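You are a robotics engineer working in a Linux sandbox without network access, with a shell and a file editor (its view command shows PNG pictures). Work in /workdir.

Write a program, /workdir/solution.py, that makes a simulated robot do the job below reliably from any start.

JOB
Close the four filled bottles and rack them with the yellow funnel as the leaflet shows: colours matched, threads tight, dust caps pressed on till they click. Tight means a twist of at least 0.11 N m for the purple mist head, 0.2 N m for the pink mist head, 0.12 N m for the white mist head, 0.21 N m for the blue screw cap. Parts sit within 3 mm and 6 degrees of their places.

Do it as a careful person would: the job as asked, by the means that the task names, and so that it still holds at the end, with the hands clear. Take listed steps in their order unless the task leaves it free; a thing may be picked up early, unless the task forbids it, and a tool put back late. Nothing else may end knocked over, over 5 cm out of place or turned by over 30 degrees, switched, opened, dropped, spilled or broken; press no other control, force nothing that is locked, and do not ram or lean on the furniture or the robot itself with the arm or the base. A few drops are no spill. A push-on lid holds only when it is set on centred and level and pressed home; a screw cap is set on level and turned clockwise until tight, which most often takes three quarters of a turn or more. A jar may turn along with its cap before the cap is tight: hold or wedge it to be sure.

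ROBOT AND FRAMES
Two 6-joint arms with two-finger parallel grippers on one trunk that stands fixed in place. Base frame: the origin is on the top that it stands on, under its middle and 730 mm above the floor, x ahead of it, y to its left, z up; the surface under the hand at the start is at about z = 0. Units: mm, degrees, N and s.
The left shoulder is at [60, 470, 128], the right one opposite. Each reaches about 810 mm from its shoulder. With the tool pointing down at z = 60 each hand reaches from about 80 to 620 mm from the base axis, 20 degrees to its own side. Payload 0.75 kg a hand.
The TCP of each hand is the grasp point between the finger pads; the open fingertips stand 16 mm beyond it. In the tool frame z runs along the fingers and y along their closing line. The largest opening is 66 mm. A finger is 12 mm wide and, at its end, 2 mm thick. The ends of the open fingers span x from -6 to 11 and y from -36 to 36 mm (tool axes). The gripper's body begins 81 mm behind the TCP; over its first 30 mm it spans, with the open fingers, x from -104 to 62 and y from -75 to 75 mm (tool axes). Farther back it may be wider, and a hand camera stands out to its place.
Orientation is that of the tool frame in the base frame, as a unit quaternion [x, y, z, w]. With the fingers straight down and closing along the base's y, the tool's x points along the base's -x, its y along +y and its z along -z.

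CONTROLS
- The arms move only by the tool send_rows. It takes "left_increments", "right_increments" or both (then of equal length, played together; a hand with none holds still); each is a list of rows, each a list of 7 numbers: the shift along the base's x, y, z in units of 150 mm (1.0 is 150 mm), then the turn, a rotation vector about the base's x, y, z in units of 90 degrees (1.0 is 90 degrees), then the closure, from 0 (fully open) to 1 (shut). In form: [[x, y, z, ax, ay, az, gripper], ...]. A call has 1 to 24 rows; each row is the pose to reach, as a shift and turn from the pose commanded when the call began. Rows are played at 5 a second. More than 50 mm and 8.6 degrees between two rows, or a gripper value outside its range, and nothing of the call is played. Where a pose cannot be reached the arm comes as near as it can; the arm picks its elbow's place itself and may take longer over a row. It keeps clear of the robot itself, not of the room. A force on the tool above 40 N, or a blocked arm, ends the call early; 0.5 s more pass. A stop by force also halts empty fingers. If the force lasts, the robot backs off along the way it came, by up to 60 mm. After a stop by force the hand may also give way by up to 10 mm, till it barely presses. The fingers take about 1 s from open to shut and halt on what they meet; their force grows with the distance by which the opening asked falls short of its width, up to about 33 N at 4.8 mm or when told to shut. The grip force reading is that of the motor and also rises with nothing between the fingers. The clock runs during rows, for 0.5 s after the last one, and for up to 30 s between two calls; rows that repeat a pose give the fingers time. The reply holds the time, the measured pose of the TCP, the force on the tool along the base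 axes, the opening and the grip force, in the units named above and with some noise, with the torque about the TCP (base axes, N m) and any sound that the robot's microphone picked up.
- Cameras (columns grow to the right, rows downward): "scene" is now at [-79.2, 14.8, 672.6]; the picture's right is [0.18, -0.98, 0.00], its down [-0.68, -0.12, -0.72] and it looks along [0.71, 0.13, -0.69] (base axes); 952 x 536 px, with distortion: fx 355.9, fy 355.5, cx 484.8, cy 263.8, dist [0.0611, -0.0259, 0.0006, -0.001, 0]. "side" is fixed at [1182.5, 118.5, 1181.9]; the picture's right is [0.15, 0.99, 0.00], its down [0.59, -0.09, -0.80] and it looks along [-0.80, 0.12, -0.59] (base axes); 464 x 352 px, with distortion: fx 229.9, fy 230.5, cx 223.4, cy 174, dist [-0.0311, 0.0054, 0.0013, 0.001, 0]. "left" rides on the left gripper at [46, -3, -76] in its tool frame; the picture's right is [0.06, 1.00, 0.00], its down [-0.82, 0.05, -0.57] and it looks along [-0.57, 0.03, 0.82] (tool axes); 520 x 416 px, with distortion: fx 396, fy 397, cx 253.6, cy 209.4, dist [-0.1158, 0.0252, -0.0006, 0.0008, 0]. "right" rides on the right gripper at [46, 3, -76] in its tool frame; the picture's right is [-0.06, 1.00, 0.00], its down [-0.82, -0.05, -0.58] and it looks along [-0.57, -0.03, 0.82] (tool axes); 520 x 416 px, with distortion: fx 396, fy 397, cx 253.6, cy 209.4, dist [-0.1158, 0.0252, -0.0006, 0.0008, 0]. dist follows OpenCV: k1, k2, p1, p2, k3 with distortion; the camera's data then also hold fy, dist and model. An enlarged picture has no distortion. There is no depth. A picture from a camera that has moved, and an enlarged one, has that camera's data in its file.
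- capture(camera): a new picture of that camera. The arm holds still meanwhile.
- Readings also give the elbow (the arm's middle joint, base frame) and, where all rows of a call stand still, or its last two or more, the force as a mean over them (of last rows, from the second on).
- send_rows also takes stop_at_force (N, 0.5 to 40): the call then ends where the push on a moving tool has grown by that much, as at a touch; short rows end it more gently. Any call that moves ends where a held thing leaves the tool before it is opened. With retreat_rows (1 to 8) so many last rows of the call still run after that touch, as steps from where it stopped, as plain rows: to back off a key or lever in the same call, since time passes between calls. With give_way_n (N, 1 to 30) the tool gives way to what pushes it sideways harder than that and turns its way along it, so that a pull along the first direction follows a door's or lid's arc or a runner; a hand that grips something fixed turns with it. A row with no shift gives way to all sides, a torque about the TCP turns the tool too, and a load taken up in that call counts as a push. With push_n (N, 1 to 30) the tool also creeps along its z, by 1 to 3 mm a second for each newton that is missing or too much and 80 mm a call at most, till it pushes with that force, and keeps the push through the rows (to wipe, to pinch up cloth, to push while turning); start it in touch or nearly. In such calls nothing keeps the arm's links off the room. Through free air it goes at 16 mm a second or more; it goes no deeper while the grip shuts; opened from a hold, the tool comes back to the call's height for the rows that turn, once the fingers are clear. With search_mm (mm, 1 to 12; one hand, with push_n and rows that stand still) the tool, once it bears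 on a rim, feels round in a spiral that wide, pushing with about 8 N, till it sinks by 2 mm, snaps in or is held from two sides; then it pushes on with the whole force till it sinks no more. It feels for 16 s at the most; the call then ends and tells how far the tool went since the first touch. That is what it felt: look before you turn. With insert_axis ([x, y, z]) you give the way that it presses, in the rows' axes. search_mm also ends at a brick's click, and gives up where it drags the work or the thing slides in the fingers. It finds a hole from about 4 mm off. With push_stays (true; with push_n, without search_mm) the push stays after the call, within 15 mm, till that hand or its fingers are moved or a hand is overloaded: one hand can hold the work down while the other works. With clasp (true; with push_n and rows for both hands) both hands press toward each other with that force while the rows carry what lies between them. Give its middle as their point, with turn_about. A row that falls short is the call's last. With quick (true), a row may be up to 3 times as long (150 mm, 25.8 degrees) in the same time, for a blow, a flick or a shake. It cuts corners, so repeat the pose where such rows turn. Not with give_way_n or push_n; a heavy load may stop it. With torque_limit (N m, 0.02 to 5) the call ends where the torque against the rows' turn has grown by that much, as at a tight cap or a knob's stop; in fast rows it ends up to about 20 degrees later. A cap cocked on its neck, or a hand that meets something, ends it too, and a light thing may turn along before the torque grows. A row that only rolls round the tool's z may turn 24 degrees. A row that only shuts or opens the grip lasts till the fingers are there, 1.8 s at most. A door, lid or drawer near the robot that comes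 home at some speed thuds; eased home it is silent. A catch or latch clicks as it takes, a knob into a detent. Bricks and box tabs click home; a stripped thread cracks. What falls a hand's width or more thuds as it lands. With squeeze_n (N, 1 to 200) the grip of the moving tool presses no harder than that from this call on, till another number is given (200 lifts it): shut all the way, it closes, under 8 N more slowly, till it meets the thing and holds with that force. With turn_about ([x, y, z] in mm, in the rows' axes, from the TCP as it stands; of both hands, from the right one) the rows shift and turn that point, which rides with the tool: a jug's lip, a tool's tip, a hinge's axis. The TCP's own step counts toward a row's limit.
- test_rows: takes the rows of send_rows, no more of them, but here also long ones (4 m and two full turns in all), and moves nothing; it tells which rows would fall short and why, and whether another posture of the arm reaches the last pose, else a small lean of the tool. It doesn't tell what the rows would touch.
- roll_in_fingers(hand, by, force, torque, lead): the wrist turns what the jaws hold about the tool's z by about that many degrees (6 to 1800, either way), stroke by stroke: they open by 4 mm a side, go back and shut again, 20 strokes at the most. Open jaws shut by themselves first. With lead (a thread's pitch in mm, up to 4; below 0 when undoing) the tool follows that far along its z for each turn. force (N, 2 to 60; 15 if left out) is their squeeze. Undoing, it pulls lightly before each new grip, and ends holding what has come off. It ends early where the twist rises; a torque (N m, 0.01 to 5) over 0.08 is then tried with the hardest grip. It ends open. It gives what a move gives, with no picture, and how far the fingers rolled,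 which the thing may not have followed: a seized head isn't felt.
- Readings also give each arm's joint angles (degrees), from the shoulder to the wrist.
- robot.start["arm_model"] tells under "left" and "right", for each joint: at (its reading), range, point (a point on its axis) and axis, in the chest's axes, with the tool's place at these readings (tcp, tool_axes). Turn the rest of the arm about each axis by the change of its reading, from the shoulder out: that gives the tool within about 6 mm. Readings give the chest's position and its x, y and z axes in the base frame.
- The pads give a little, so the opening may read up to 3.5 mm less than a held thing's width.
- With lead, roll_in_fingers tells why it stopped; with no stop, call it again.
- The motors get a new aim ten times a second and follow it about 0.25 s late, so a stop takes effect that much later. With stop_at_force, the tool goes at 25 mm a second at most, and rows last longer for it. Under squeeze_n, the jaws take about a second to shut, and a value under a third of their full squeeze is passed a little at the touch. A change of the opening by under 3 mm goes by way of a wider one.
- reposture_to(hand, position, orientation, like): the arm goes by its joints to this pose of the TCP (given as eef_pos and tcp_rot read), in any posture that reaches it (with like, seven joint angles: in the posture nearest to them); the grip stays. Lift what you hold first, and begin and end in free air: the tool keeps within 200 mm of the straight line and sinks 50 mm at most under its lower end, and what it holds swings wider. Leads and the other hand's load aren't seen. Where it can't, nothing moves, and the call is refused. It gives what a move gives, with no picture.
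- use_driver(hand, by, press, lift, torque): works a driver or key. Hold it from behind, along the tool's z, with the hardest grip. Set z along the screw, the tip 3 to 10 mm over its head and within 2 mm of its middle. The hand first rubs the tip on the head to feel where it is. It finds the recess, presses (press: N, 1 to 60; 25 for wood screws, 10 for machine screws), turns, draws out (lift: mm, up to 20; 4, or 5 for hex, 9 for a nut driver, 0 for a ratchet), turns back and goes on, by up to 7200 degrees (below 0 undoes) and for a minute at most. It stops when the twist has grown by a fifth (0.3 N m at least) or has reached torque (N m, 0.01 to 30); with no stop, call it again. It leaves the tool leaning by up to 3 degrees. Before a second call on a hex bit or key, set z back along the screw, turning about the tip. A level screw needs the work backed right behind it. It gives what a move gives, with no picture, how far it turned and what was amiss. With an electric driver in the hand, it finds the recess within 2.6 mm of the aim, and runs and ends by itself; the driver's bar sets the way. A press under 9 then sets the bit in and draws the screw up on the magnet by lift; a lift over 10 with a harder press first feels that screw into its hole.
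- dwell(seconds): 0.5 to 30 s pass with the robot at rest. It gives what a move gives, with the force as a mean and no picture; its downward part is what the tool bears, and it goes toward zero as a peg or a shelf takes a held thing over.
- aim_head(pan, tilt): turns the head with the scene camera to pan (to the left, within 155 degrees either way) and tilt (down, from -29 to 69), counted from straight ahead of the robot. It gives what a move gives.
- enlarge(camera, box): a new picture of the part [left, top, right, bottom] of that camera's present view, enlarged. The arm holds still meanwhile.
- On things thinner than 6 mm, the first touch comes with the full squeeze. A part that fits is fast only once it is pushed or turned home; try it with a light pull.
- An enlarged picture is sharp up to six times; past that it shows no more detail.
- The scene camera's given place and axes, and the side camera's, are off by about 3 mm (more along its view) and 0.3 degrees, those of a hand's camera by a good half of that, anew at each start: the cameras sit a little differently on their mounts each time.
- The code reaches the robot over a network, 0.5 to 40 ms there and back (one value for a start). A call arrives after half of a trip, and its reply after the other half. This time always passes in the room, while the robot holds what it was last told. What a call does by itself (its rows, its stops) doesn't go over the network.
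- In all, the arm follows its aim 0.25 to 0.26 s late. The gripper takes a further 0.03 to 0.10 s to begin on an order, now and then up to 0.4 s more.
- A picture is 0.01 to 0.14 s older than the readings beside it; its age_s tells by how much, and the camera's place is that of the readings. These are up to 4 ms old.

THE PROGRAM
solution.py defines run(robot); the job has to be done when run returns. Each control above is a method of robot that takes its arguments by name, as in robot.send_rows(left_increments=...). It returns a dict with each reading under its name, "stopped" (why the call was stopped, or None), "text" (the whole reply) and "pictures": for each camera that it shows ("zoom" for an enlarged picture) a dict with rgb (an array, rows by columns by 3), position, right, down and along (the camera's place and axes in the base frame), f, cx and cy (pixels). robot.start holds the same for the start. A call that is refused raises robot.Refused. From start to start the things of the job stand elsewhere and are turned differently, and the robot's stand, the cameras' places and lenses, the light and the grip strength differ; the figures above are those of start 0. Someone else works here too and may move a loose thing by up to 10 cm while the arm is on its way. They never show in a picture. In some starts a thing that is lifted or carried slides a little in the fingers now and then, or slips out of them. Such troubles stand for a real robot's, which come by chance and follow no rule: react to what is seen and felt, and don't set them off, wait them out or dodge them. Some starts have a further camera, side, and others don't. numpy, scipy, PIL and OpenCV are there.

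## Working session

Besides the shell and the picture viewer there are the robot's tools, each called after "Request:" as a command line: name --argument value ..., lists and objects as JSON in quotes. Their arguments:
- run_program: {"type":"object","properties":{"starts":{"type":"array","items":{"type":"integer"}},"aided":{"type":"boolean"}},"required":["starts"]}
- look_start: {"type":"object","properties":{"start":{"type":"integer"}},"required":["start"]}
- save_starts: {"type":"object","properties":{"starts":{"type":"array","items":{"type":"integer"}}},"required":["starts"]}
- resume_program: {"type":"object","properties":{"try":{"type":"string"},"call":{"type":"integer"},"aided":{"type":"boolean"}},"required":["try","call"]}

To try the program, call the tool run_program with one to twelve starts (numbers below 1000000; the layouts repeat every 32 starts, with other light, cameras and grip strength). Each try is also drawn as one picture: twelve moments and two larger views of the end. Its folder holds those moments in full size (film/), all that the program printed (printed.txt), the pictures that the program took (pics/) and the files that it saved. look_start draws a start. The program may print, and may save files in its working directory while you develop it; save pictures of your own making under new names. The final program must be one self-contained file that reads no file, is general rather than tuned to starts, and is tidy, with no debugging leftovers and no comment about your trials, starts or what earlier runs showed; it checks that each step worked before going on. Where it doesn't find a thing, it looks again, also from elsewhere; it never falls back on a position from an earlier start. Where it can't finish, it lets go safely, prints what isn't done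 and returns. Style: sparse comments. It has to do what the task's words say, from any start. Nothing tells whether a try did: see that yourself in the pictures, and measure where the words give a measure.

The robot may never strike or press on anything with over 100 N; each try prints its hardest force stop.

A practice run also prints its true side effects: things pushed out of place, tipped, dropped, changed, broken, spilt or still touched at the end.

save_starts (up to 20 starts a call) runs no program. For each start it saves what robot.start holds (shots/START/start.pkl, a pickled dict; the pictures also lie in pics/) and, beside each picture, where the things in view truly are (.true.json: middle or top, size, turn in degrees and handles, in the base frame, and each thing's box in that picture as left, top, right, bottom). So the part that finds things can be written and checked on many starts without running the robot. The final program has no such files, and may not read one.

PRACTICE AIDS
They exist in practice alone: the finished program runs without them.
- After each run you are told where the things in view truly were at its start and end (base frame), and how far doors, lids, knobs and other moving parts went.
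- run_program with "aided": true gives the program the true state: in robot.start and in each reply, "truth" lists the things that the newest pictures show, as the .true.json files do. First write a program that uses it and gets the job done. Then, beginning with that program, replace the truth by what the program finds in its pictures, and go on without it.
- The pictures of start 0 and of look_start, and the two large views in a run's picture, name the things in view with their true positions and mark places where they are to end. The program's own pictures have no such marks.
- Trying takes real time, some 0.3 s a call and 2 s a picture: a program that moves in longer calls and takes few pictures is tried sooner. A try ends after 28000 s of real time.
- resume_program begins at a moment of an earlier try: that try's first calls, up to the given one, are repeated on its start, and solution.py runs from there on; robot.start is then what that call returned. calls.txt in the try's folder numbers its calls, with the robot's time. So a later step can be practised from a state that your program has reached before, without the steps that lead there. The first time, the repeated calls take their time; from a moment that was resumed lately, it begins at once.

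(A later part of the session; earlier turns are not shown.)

```bash
cd /workdir && ls -la . src dev runs && wc -l src/* dev/*.py
```

```text
.:
total 100
drwxr-xr-x  9 agent agent  4096 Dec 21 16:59 .
drwxr-xr-x 22 root  root   4096 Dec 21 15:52 ..
drwxr-xr-x  2 agent agent  4096 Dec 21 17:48 __pycache__
-rwxr-xr-x  1 agent agent   145 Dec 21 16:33 build.sh
drwxr-xr-x  2 agent agent  4096 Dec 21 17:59 dev
drwxr-xr-x  2 agent agent  4096 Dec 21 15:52 pics
-rwxr-xr-x  1 agent agent   138 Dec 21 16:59 py
drwxr-xr-x 26 agent agent  4096 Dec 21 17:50 runs
drwxr-xr-x 34 agent agent  4096 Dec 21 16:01 shots
-rw-r--r--  1 agent agent 52826 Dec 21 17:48 solution.py
drwxr-xr-x  2 agent agent  4096 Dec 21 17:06 src
drwxr-xr-x  3 agent agent  4096 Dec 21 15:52 start0

dev:
total 3932
drwxr-xr-x 2 agent agent   4096 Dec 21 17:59 .
drwxr-xr-x 9 agent agent   4096 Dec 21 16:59 ..
-rw-r--r-- 1 agent agent 367237 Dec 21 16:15 a.jpg
-rw-r--r-- 1 agent agent   1084 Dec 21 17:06 aid.py
-rw-r--r-- 1 agent agent   1521 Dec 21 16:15 cal1.py
-rw-r--r-- 1 agent agent   1208 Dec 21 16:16 cal2.py
-rw-r--r-- 1 agent agent 207362 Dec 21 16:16 cal20.pkl
-rw-r--r-- 1 agent agent 207908 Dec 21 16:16 cal24.pkl
-rw-r--r-- 1 agent agent   2933 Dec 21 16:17 cal3.py
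-rw-r--r-- 1 agent agent 207490 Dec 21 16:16 cal30.pkl
-rw-r--r-- 1 agent agent   2978 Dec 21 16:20 cal4.py
-rw-r--r-- 1 agent agent 207756 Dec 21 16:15 cal5.pkl
-rw-r--r-- 1 agent agent   1864 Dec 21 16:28 cal5.py
-rw-r--r-- 1 agent agent  41707 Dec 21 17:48 core.py
-rw-r--r-- 1 agent agent   1169 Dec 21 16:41 fr1.py
-rw-r--r-- 1 agent agent   1093 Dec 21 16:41 fr2.py
-rw-r--r-- 1 agent agent   1691 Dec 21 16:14 geo.py
-rw-r--r-- 1 agent agent 132222 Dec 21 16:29 hy30.pkl
-rw-r--r-- 1 agent agent 132222 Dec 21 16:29 hy5.pkl
-rw-r--r-- 1 agent agent   1080 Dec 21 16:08 kin.py
-rw-r--r-- 1 agent agent   1910 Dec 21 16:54 lay.py
-rw-r--r-- 1 agent agent    826 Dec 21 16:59 ld.py
-rw-r--r-- 1 agent agent   3208 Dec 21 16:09 lib0.py
-rw-r--r-- 1 agent agent 586695 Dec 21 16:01 m0.jpg
-rw-r--r-- 1 agent agent 606354 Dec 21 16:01 m1.jpg
-rw-r--r-- 1 agent agent 587256 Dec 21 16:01 m2.jpg
-rw-r--r-- 1 agent agent 588725 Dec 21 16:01 m3.jpg
-rw-r--r-- 1 agent agent    417 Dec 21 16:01 mont.py
-rw-r--r-- 1 agent agent    763 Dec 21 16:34 rec.py
-rwxr-xr-x 1 agent agent    193 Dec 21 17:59 sh.sh
-rw-r--r-- 1 agent agent   1004 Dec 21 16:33 t1.py
-rw-r--r-- 1 agent agent    633 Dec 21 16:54 tile.py
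-rw-r--r-- 1 agent agent   3877 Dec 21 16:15 vis0.py
-rw-r--r-- 1 agent agent   2433 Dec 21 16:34 x1.py
-rw-r--r-- 1 agent agent    905 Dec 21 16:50 x2.py
-rw-r--r-- 1 agent agent   1746 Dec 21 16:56 x3.py
-rw-r--r-- 1 agent agent   5743 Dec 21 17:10 x4.py
-rw-r--r-- 1 agent agent   1618 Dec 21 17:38 x5.py
-rw-r--r-- 1 agent agent   5139 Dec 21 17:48 x6.py
-rw-r--r-- 1 agent agent   4133 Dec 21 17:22 xb.py

runs:
total 104
drwxr-xr-x 26 agent agent 4096 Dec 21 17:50 .
drwxr-xr-x  9 agent agent 4096 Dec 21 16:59 ..
drwxr-xr-x  4 agent agent 4096 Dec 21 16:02 003_start5
drwxr-xr-x  4 agent agent 4096 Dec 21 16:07 004_start5
drwxr-xr-x  4 agent agent 4096 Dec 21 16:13 005_start20
drwxr-xr-x  4 agent agent 4096 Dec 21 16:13 005_start24
drwxr-xr-x  4 agent agent 4096 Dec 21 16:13 005_start30
drwxr-xr-x  4 agent agent 4096 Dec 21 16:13 005_start5
drwxr-xr-x  4 agent agent 4096 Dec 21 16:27 006_start30
drwxr-xr-x  4 agent agent 4096 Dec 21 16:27 006_start5
drwxr-xr-x  4 agent agent 4096 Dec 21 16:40 007_start10
drwxr-xr-x  4 agent agent 4096 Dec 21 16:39 007_start16
drwxr-xr-x  4 agent agent 4096 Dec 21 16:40 007_start21
drwxr-xr-x  4 agent agent 4096 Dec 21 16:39 007_start30
drwxr-xr-x  4 agent agent 4096 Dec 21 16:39 007_start5
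drwxr-xr-x  4 agent agent 4096 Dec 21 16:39 007_start6
drwxr-xr-x  4 agent agent 4096 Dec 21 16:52 008_start5
drwxr-xr-x  4 agent agent 4096 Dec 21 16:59 009_start29
drwxr-xr-x  4 agent agent 4096 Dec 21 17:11 010_start29
drwxr-xr-x  4 agent agent 4096 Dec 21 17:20 011_start29
drwxr-xr-x  4 agent agent 4096 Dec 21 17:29 012_start29
drwxr-xr-x  4 agent agent 4096 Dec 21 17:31 013_start29
drwxr-xr-x  4 agent agent 4096 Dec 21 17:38 014_start29
drwxr-xr-x  4 agent agent 4096 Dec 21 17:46 015_start29
drwxr-xr-x  4 agent agent 4096 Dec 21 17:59 016_start20
drwxr-xr-x  4 agent agent 4096 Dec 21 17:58 016_start29

src:
total 60
drwxr-xr-x 2 agent agent  4096 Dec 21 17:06 .
drwxr-xr-x 9 agent agent  4096 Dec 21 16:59 ..
-rw-r--r-- 1 agent agent  1551 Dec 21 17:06 00_head.py
-rw-r--r-- 1 agent agent  7421 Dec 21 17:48 10_arm.py
-rw-r--r-- 1 agent agent 10594 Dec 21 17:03 20_view.py
-rw-r--r-- 1 agent agent  5425 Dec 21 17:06 25_parts.py
-rw-r--r-- 1 agent agent  9479 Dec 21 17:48 30_bot.py
-rw-r--r-- 1 agent agent  3305 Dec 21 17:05 40_look.py
-rw-r--r-- 1 agent agent  3932 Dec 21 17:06 50_hands.py
    70 src/00_head.py
   146 src/10_arm.py
   227 src/20_view.py
   126 src/25_parts.py
   192 src/30_bot.py
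    68 src/40_look.py
    68 src/50_hands.py
    16 dev/aid.py
    23 dev/cal1.py
    25 dev/cal2.py
    47 dev/cal3.py
    45 dev/cal4.py
    33 dev/cal5.py
   897 dev/core.py
    27 dev/fr1.py
    23 dev/fr2.py
    24 dev/geo.py
    24 dev/kin.py
    27 dev/lay.py
    14 dev/ld.py
    57 dev/lib0.py
    10 dev/mont.py
    13 dev/rec.py
    15 dev/t1.py
    11 dev/tile.py
    61 dev/vis0.py
    37 dev/x1.py
    17 dev/x2.py
    29 dev/x3.py
    84 dev/x4.py
    26 dev/x5.py
    82 dev/x6.py
    57 dev/xb.py
  2621 total
```

```bash
cd /workdir && cat src/00_head.py src/10_arm.py src/20_view.py
```

```text
"""Racks and closes four bottles in the leaflet's order. Units: mm, radians, N."""
import collections
import itertools

import cv2
import numpy as np
from scipy.sparse.csgraph import dijkstra
from scipy.spatial import cKDTree
from scipy.spatial.transform import Rotation

UP = np.array([0.0, 0.0, 1.0])
DOWN = np.diag([-1.0, 1.0, -1.0])
rad = np.radians


class Trouble(Exception):
    """A step did not work."""


def norm(v):
    return np.linalg.norm(v, axis=-1)


def unit(v):
    v = np.asarray(v, float)
    return v / (norm(v)[..., None] + 1e-12)


def vec(*v):
    return np.array(v, float)


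def flip(R):
    return np.swapaxes(R, -1, -2)


def apply(R, v):
    return (R @ np.asarray(v, float)[..., None])[..., 0]


def turn(w):
    w = np.array(w, float)
    return Rotation.from_rotvec(w.reshape(-1, 3)).as_matrix().reshape(w.shape + (3,))


def turn_of(R):
    return Rotation.from_matrix(R.reshape(-1, 3, 3)).as_rotvec().reshape(R.shape[:-1])


def about(axis, angle):
    angle = np.asarray(angle, float)
    i, j = (axis + 1) % 3, (axis + 2) % 3
    R = np.zeros(angle.shape + (3, 3))
    R[..., axis, axis] = 1
    R[..., i, i] = R[..., j, j] = np.cos(angle)
    R[..., j, i] = np.sin(angle)
    R[..., i, j] = -R[..., j, i]
    return R


def swing(a, b):
    """The least rotation that takes direction a to direction b."""
    w = np.cross(a, b)
    return turn(unit(w) * np.arctan2(norm(w), np.sum(a * b, -1))[..., None])


def angle_between(a, b):
    return np.degrees(np.arccos(np.clip(np.sum(unit(a) * unit(b), -1), -1, 1)))


# ---------------------------------------------------------------- arms

JOINTS = [0, 1, 3, 4, 5, 6]
# Expected size of each error: joint zeros, sag, camera place and turn, shoulder place and tilt, links.
ERROR_SIZE = np.r_[rad([2, 2, 2, 4, 3, 4]), rad([0.15, 0.3, 1, 1]), [1.5] * 3, rad([0.2] * 3),
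                   8, 8, 1, rad([0.2, 0.2]), 0.5, 0.5]


class Arm:
    """Kinematics of one arm, with the errors of its readings learnt from its camera."""

    def __init__(self, name, start):
        self.name = name
        model = start["arm_model"][name]
        point, axis = np.array(model["point"])[JOINTS], np.array(model["axis"])[JOINTS]
        at = rad(model["at"])[JOINTS]
        self.shoulder = point[1] + start["chest position"]
        self.upper = np.linalg.norm(point[2] - point[1])
        self.fore = np.linalg.norm(point[4] - point[2])
        self.hand = np.linalg.norm(model["tcp"] - point[4])
        self.crank = np.arccos((point[2] - point[1])[2] / self.upper)
        self.crank *= np.sign(np.cross(UP, point[2] - point[1]) @ axis[1])
        self.crank -= at[1]
        self.limits = rad(model["range"])[JOINTS]
        self.errors = np.zeros(len(ERROR_SIZE))
        self.doubt = np.diag(ERROR_SIZE ** 2)
        self.sightings = []
        self.mounts = []
        self.closure = 0.0
        self.stickiness, self.heading = np.ones(6), np.zeros(6)
        self.read(start)
        self.command = self.q - self.give(self.q)[1]
        self.held = None
        self.note_mount(start["pictures"][name])

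    def read(self, reply):
        self.read_p = np.array(reply[self.name + "_eef_pos"], float)
        self.read_R = Rotation.from_quat(reply[self.name + "_tcp_rot"]).as_matrix()
        self.q = self.solve(self.read_p, self.read_R)[0]
        self.gap = reply[self.name + "_finger_gap"]
        self.force = vec(*reply[self.name + "_wrist_force"])

    def note_mount(self, picture):
        axes = np.array([picture["right"], picture["down"], picture["along"]]).T
        self.mounts.append((self.read_R.T @ (picture["position"] - self.read_p), self.read_R.T @ axes))
        self.mount_p = np.mean([m[0] for m in self.mounts], 0)
        self.mount_R = Rotation.from_matrix([m[1] for m in self.mounts]).mean().as_matrix()

    def chain(self, q, longer=np.zeros(2)):
        """Tool place and axes, elbow, wrist and the six joint axes for ideal joints."""
        R0 = about(2, q[..., 0])
        upper = apply(R0 @ about(1, q[..., 1] + self.crank), UP) * (self.upper + longer[..., :1])
        R2 = R0 @ about(1, q[..., 1] + q[..., 2])
        elbow = self.shoulder + upper
        wrist = elbow + R2[..., 2] * (self.fore + longer[..., 1:])
        R3 = R2 @ about(2, q[..., 3])
        R = R3 @ about(1, q[..., 4]) @ about(2, q[..., 5])
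        axes = np.stack([R0[..., 2], R0[..., 1], R0[..., 1], R2[..., 2], R3[..., 1], R[..., 2]], -2)
        return wrist + R[..., 2] * self.hand, R, elbow, wrist, axes

    def solve(self, p, R):
        """Ideal joints for a tool pose, and how far (radians) they stay inside their limits."""
        w = p - R[..., 2] * self.hand - self.shoulder
        reach = (np.sum(w * w, -1) - self.upper ** 2 - self.fore ** 2) / (2 * self.upper * self.fore)
        bend = np.arccos(np.clip(reach, -1, 1))
        q0 = np.arctan2(w[..., 1], w[..., 0])
        q1 = (np.arctan2(norm(w[..., :2]), w[..., 2]) - self.crank
              - np.arctan2(self.fore * np.sin(bend), self.upper + self.fore * np.cos(bend)))
        q2 = bend + self.crank
        M = flip(about(2, q0) @ about(1, q1 + q2)) @ R
        q = np.stack([q0, q1, q2, np.arctan2(M[..., 1, 2], M[..., 0, 2]),
                      np.arccos(np.clip(M[..., 2, 2], -1, 1)), np.arctan2(M[..., 2, 1], -M[..., 2, 0])], -1)
        room = np.minimum(q - self.limits[:, 0], self.limits[:, 1] - q).min(-1)
        return q, np.minimum(np.minimum(room, q[..., 4] - rad(15)), bend - rad(14))

    def moments(self, q):
        """Rough gravity torques on shoulder, elbow, forearm roll and wrist."""
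        p, R, elbow, wrist, axes = self.chain(q)
        weights = [(8, (self.shoulder + elbow) / 2), (8.5, (elbow + wrist) / 2), (8.5, p + apply(R, [0, 0, -100]))]
        out = []
        for j, pivot, first in (1, self.shoulder, 0), (2, elbow, 1), (3, wrist, 2), (4, wrist, 2):
            out.append(sum(w * np.sum(np.cross(UP, c - pivot) * axes[..., j, :], -1) for w, c in weights[first:]))
        return np.stack(out, -1) / 1000

    def give(self, q):
        """How far each joint sticks behind its command, and how far it droops."""
        load = np.insert(self.moments(q), [0, 4], 0, -1)
        stick = vec(0.18, 0.5, 0.42, 0.13, 0.21, 0.2) + vec(0, 0.09, 0, 0.1, 0, 0) * np.abs(load)
        return rad(stick * self.stickiness), rad(vec(0, 0.155, 0.08, 0.45, 0.1, 0) * load)

    def true(self, q, errors=None):
        """Where the tool really is when the joints read q."""
        e = self.errors if errors is None else errors
        sag = np.insert(e[..., 6:10] * (self.moments(q) - [4.5, 3.5, 0, 0]), [0, 4], 0, -1)
        p, R = self.chain(q + e[..., :6] + sag, e[..., 21:23])[:2]
        lean = turn(np.insert(e[..., 19:21], 2, 0, -1))
        return self.shoulder + e[..., 16:19] + apply(lean, p - self.shoulder), lean @ R

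    def camera(self, q, errors=None):
        e = self.errors if errors is None else errors
        p, R = self.true(q, e)
        return p + apply(R, self.mount_p + e[..., 10:13]), R @ turn(e[..., 13:16]) @ self.mount_R

    def pose(self):
        return self.true(self.q)

    def joints_for(self, p, R):
        """Readings at which the tool really is at this pose, and the room left to the limits."""
        aim_p, aim_R = p, R
        for _ in range(4):
            q, room = self.solve(aim_p, aim_R)
            got_p, got_R = self.true(q)
            aim_p, aim_R = self.chain(q)[:2]
            aim_p, aim_R = aim_p + p - got_p, R @ flip(got_R) @ aim_R
        q, room = self.solve(aim_p, aim_R)
        return q, np.where(norm(self.true(q)[0] - p) < 1, room, -1)

    def camera_slopes(self, q):
        steps = np.diag(ERROR_SIZE * 1e-2)[:, None]
        p, R = self.camera(q)
        dp, dR = self.camera(q, self.errors + steps)
        slopes = np.concatenate([dp - p, turn_of(dR @ flip(R))], -1) / (ERROR_SIZE * 1e-2)[:, None, None]
        return p, R, slopes.transpose(1, 2, 0)

    def camera_doubt(self):
        J = self.camera_slopes(self.q[None])[2][0]
        return J @ self.doubt @ J.T

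    def learn(self, p, R, information):
        """Refits the errors with one more measured camera pose."""
        slop = np.diag([0.3 ** 2] * 3 + [rad(0.06) ** 2] * 3)
        weight = np.linalg.solve(np.eye(6) + information @ slop, information)
        self.sightings.append((self.q, p, R, weight))
        q, seen_p, seen_R, weights = (np.array(v) for v in zip(*self.sightings))
        prior = np.diag(ERROR_SIZE ** -2.0)
        for step in range(5):
            p, R, J = self.camera_slopes(q)
            miss = np.concatenate([seen_p - p, turn_of(seen_R @ flip(R))], -1)
            misfit = np.einsum("ni,nij,nj->n", miss, weights, miss)
            if step < 2:
                misfit[-1] = 0
            JW = flip(J) @ (weights / (1 + misfit / 20)[:, None, None])
            self.doubt = np.linalg.inv((JW @ J).sum(0) + prior)
            self.errors = self.errors + self.doubt @ (apply(JW, miss).sum(0) - prior @ self.errors)


# ---------------------------------------------------------------- pictures and landmarks

class View:
    """A picture with its camera's pose; R has the columns right, down and along."""

    def __init__(self, picture):
        self.rgb = np.asarray(picture["rgb"])
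        self.p = np.array(picture["position"], float)
        self.R = Rotation.from_matrix(np.array([picture["right"], picture["down"], picture["along"]]).T).as_matrix()
        self.f = vec(picture["f"], picture.get("fy", picture["f"]))
        self.c = vec(picture["cx"], picture["cy"]) - 0.5
        self.dist = np.array(picture.get("dist", np.zeros(5)), float)
        self.size = vec(*self.rgb.shape[1::-1])
        self.grey = cv2.GaussianBlur(self.rgb.astype("f4").mean(2), (0, 0), 0.7)
        self.blocked = np.zeros(self.rgb.shape[:2], "f4")

    def pixel(self, X, p=None, R=None):
        Y = (X - (self.p if p is None else p)) @ (self.R if R is None else R)
        x, y = np.moveaxis(np.clip(Y[..., :2] / np.maximum(Y[..., 2:], 1), -1.6, 1.6), -1, 0)
        k1, k2, p1, p2 = self.dist[:4]
        r = x * x + y * y
        k = 1 + k1 * r + k2 * r * r
        return np.stack([x * k + 2 * p1 * x * y + p2 * (r + 2 * x * x),
                         y * k + p1 * (r + 2 * y * y) + 2 * p2 * x * y], -1) * self.f + self.c

    def ray(self, u):
        K = np.array([[self.f[0], 0, self.c[0]], [0, self.f[1], self.c[1]], [0, 0, 1]])
        x = cv2.undistortPoints(np.reshape(u, (-1, 1, 2)).astype(float), K, self.dist)[:, 0]
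        return unit(np.c_[x, np.ones(len(x))] @ self.R.T).reshape(np.shape(u)[:-1] + (3,))

    def at_height(self, u, z):
        d = self.ray(u)
        return self.p + d * ((z - self.p[2]) / np.minimum(d[..., 2], -1e-3))[..., None]

    def sees(self, u):
        return sample(self.blocked, u, 1.0) < 0.01


def sample(image, u, outside=np.nan):
    flat = u.reshape(-1, 2).astype("f4")
    count = len(flat)
    flat = np.concatenate([flat, np.zeros((-count % 512 + 512, 2), "f4")]).reshape(-1, 512, 2)
    out = cv2.remap(image, flat, None, cv2.INTER_LINEAR, borderMode=cv2.BORDER_CONSTANT, borderValue=(outside,) * 4)
    return out.reshape((-1,) + image.shape[2:])[:count].reshape(u.shape[:-1] + image.shape[2:])


def outline(x0, x1, y0, y1, z, step=5, bright=1):
    """Edge samples of a level rectangle: point, direction to the bright side, direction along."""
    out = []
    for x in np.arange(x0 + step / 2, x1, step):
        out += [((x, y0, z), (0, bright, 0), (1, 0, 0)), ((x, y1, z), (0, -bright, 0), (1, 0, 0))]
    for y in np.arange(y0 + step / 2, y1, step):
        out += [((x0, y, z), (bright, 0, 0), (0, 1, 0)), ((x1, y, z), (-bright, 0, 0), (0, 1, 0))]
    return np.array(out, float)


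class Fixture:
    """A rigid landmark that stands on the table: its edges and boxes in its own frame."""

    def __init__(self, edges, boxes, lean=0.0):
        self.own_edges = np.concatenate(edges)
        self.lean = about(1, lean)
        self.boxes = [(vec(*b[::2]), vec(*b[1::2])) for b in boxes]
        self.place(np.zeros(3))

    def place(self, pose):
        self.pose = pose
        self.p, self.R = vec(pose[0], pose[1], 0), about(2, pose[2]) @ self.lean
        self.edges = self.own_edges @ self.R.T
        self.edges[:, 0] += self.p

    def point(self, *own):
        return self.p + self.R @ vec(*own)

    def own(self, X):
        return (X - self.p) @ self.R

    def bounds(self):
        corners = vec(*[c for box in self.boxes for c in itertools.product(*zip(*box))]) @ self.R.T + self.p
        return corners.min(0), corners.max(0)

    def distance(self, X):
        X = self.own(X)
        gaps = [np.maximum(lo - X, X - hi) for lo, hi in self.boxes]
        return np.min([norm(np.maximum(g, 0)) + np.minimum(g.max(-1), 0) for g in gaps], 0)

    def hides(self, X, eye, margin=0.0):
        X = self.own(X)
        d = self.own(eye) - X + 1e-9
        hidden = np.zeros(X.shape[:-1], bool)
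        for lo, hi in self.boxes:
            a, b = (lo - margin - X) / d, (hi + margin - X) / d
            enter, leave = np.minimum(a, b).max(-1), np.maximum(a, b).min(-1)
            hidden |= (enter < leave) & (leave > 0) & (enter < 1)
        return hidden


def make_rack():
    labels = [outline(-36, -24, y - 15, y + 15, 32, 4, -1) for y in (50, -12, -78)]
    return Fixture([outline(-40, 40, -165, 165, 32)] + labels, [(-40, 40, -165, 165, 0, 32)])


def make_board():
    edges = [outline(-74.5, 74.5, -219.7, 219.7, 7.4, 6), outline(22, 58, -210, 30, 93.8)]
    return Fixture(edges, [(-75, 75, -220, 220, 0, 8), (22, 58, -210, 30, 82, 94),
                           (22, 58, 22, 30, 0, 82), (22, 58, -210, -202, 0, 82)])


def make_leaflet():
    return Fixture([outline(0, 300, -210, 210, 0, 12)], [(0, 300, -210, 210, -12, 0)], rad(-61))


def edge_normals(view, edges, p=None, R=None):
    X, bright, along = edges[:, 0], edges[:, 1], edges[:, 2]
    u = view.pixel(X, p, R)
    n = unit((view.pixel(X + along, p, R) - u)[:, ::-1] * (1, -1))
    return u, n * np.sign(np.sum((view.pixel(X + bright, p, R) - u) * n, 1))[:, None]


def peak(slope, steps, reach, cap):
    """Offset and height of the best peak in each row of slope."""
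    slope = np.nan_to_num(slope, nan=1e6)
    is_peak = (slope[:, 1:-1] >= slope[:, 2:]) & (slope[:, 1:-1] > slope[:, :-2]) & (slope[:, 1:-1] < 1e5)
    worth = np.minimum(slope, cap)[:, 1:-1] * np.exp(-0.5 * (steps[1:-1] / reach) ** 2)
    i = np.argmax(np.where(is_peak, worth, -1), 1) + 1
    rows = np.arange(len(slope))
    a, b, c = slope[rows, i - 1], slope[rows, i], slope[rows, i + 1]
    shift = np.clip(0.5 * (a - c) / np.minimum(a - 2 * b + c, -1e-6), -1, 1)
    return steps[i] + shift * (steps[1] - steps[0]), np.where(is_peak[rows, i - 1], b, 0)


def edge_offsets(view, u, n, reach):
    steps = np.arange(-reach - 1, reach + 1.01, 0.5)
    profile = sample(view.grey, u[:, None] + n[:, None] * steps[:, None])
    level = np.nan_to_num(profile, nan=255).mean(1, keepdims=True) + 20
    offset, height = peak((profile[:, 2:] - profile[:, :-2]) / level, steps[1:-1], reach, 0.2)
    return offset, (height > 0.025) & view.sees(u + n * offset[:, None])


def robust_step(J, offset, scale, prior, pull, noise):
    step = np.zeros(J.shape[1])
    for _ in range(6):
        miss = offset - J @ step
        JW = J.T / (1 + (miss / scale) ** 2) ** 2 / noise ** 2
        step = np.linalg.solve(JW @ J + prior, JW @ offset + prior @ pull)
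    return step, JW @ J, miss


def gradients(grey, blur):
    soft = cv2.GaussianBlur(np.log(grey + 25), (0, 0), blur)
    return np.dstack([cv2.Sobel(soft, cv2.CV_32F, 1, 0), cv2.Sobel(soft, cv2.CV_32F, 0, 1)]) / 8


def search_turn(view, edges):
    """The turn of the camera, up to some degrees, that best lays the edges on the picture."""
    slope = gradients(view.grey, 2) * (1 - view.blocked[..., None])
    u, n = edge_normals(view, edges)
    near = np.flatnonzero((u > -60).all(1) & (u < view.size + 60).all(1))[::3]
    grid = rad(np.arange(-8, 8.1, 0.6))
    best = -1, view.R
    for roll in rad(np.arange(-9, 9.1, 1.5)):
        R = view.R @ turn([(x, y, roll) for x in grid for y in grid])
        score = np.clip(np.sum(sample(slope, view.pixel(edges[near, 0], None, R), 0) * n[near], 2), -0.02, 0.04).sum(1)
        if score.max() > best[0]:
            best = score.max(), R[score.argmax()]
    return best[1]


def locate_camera(view, edges, doubt, reaches):
    """Moves the view's camera till the edges fit; gives the information gained and how many fit."""
    prior, moved = np.linalg.inv(doubt), np.zeros(6)
    for reach in reaches:
        u, n = edge_normals(view, edges)
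        offset, good = edge_offsets(view, u, n, reach)
        steps = np.diag([0.1] * 3 + [1e-3] * 3)
        shifted = view.pixel(edges[good, 0], view.p + steps[:, None, :3], turn(steps[:, 3:]) @ view.R)
        J = np.sum((shifted - u[good]) * n[good], 2).T / np.diag(steps)
        step, information, miss = robust_step(J, offset[good], reach / 4, prior, -moved, 1.0)
        moved += step
        view.p, view.R = view.p + step[:3], turn(step[3:]) @ view.R
    return information, np.sum(np.abs(miss) < 0.6), view.sees(u).sum()


def search_fixture(view, fixture, z):
    """Coarse pose of a fixture from its edges at about height z, anywhere within the arms' reach."""
    cell = 2.5
    x, y = np.meshgrid(np.arange(-100, 850, cell), np.arange(-750, 750, cell), indexing="ij")
    flat = sample(view.grey, view.pixel(np.stack([x, y, np.full_like(x, z)], -1)), 0)
    slope = gradients(flat, 1.2)
    slope = slope / np.maximum(norm(slope)[..., None], 0.04)
    edges = fixture.own_edges[np.abs(fixture.own_edges[:, 0, 2] - z) < 2]
    best = -1, None
    for yaw in rad(np.arange(-30, 30.1, 1.5)):
        turned = edges @ about(2, yaw).T
        pattern = np.zeros((201, 201, 2), "f4")
        i, j = (np.round(turned[:, 0, :2] / cell).astype(int) + 100).T
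        pattern[i, j] = turned[:, 1, 1::-1]
        score = cv2.matchTemplate(slope, pattern, cv2.TM_CCORR) / len(edges)
        i, j = np.unravel_index(score.argmax(), score.shape)
        if score[i, j] > best[0]:
            best = score[i, j], vec(x[i + 100, 0], y[0, j + 100], yaw)
    return best


def fit_fixtures(view, fixtures, reaches, camera_size=(3, rad(0.3))):
    """Refines the fixtures' poses and the camera together; gives the share of each one's edges that fit."""
    sizes = np.r_[[camera_size[0]] * 3, [camera_size[1]] * 3, [20, 20, 0.2] * len(fixtures)]
    owner = np.concatenate([[k] * len(f.edges) for k, f in enumerate(fixtures)])
    moved = np.zeros(len(sizes))
    for reach in reaches:
        edges = np.concatenate([f.edges for f in fixtures])
        X = edges[:, 0]
        u, n = edge_normals(view, edges)
        offset, good = edge_offsets(view, u, n, reach)
        columns = [view.pixel(X, view.p + e[:3], turn(e[3:]) @ view.R) for e in np.diag(sizes[:6] * 0.01)]
        for k, f in enumerate(fixtures):
            for shift in (0.2, 0, 0), (0, 0.2, 0), np.cross(UP, X - f.p) * 0.002:
                columns.append(view.pixel(X + (owner == k)[:, None] * shift))
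        J = np.sum((np.array(columns) - u) * n, 2).T / (sizes * 0.01)
        step, _, miss = robust_step(J[good], offset[good], reach / 4, np.diag(sizes ** -2.0), -moved, 1.0)
        moved += step
        view.p, view.R = view.p + step[:3], turn(step[3:6]) @ view.R
        for k, f in enumerate(fixtures):
            f.place(f.pose + step[6 + 3 * k:9 + 3 * k])
    return [np.sum((np.abs(miss) < 0.8) & (owner[good] == k)) / len(f.edges) for k, f in enumerate(fixtures)]
```

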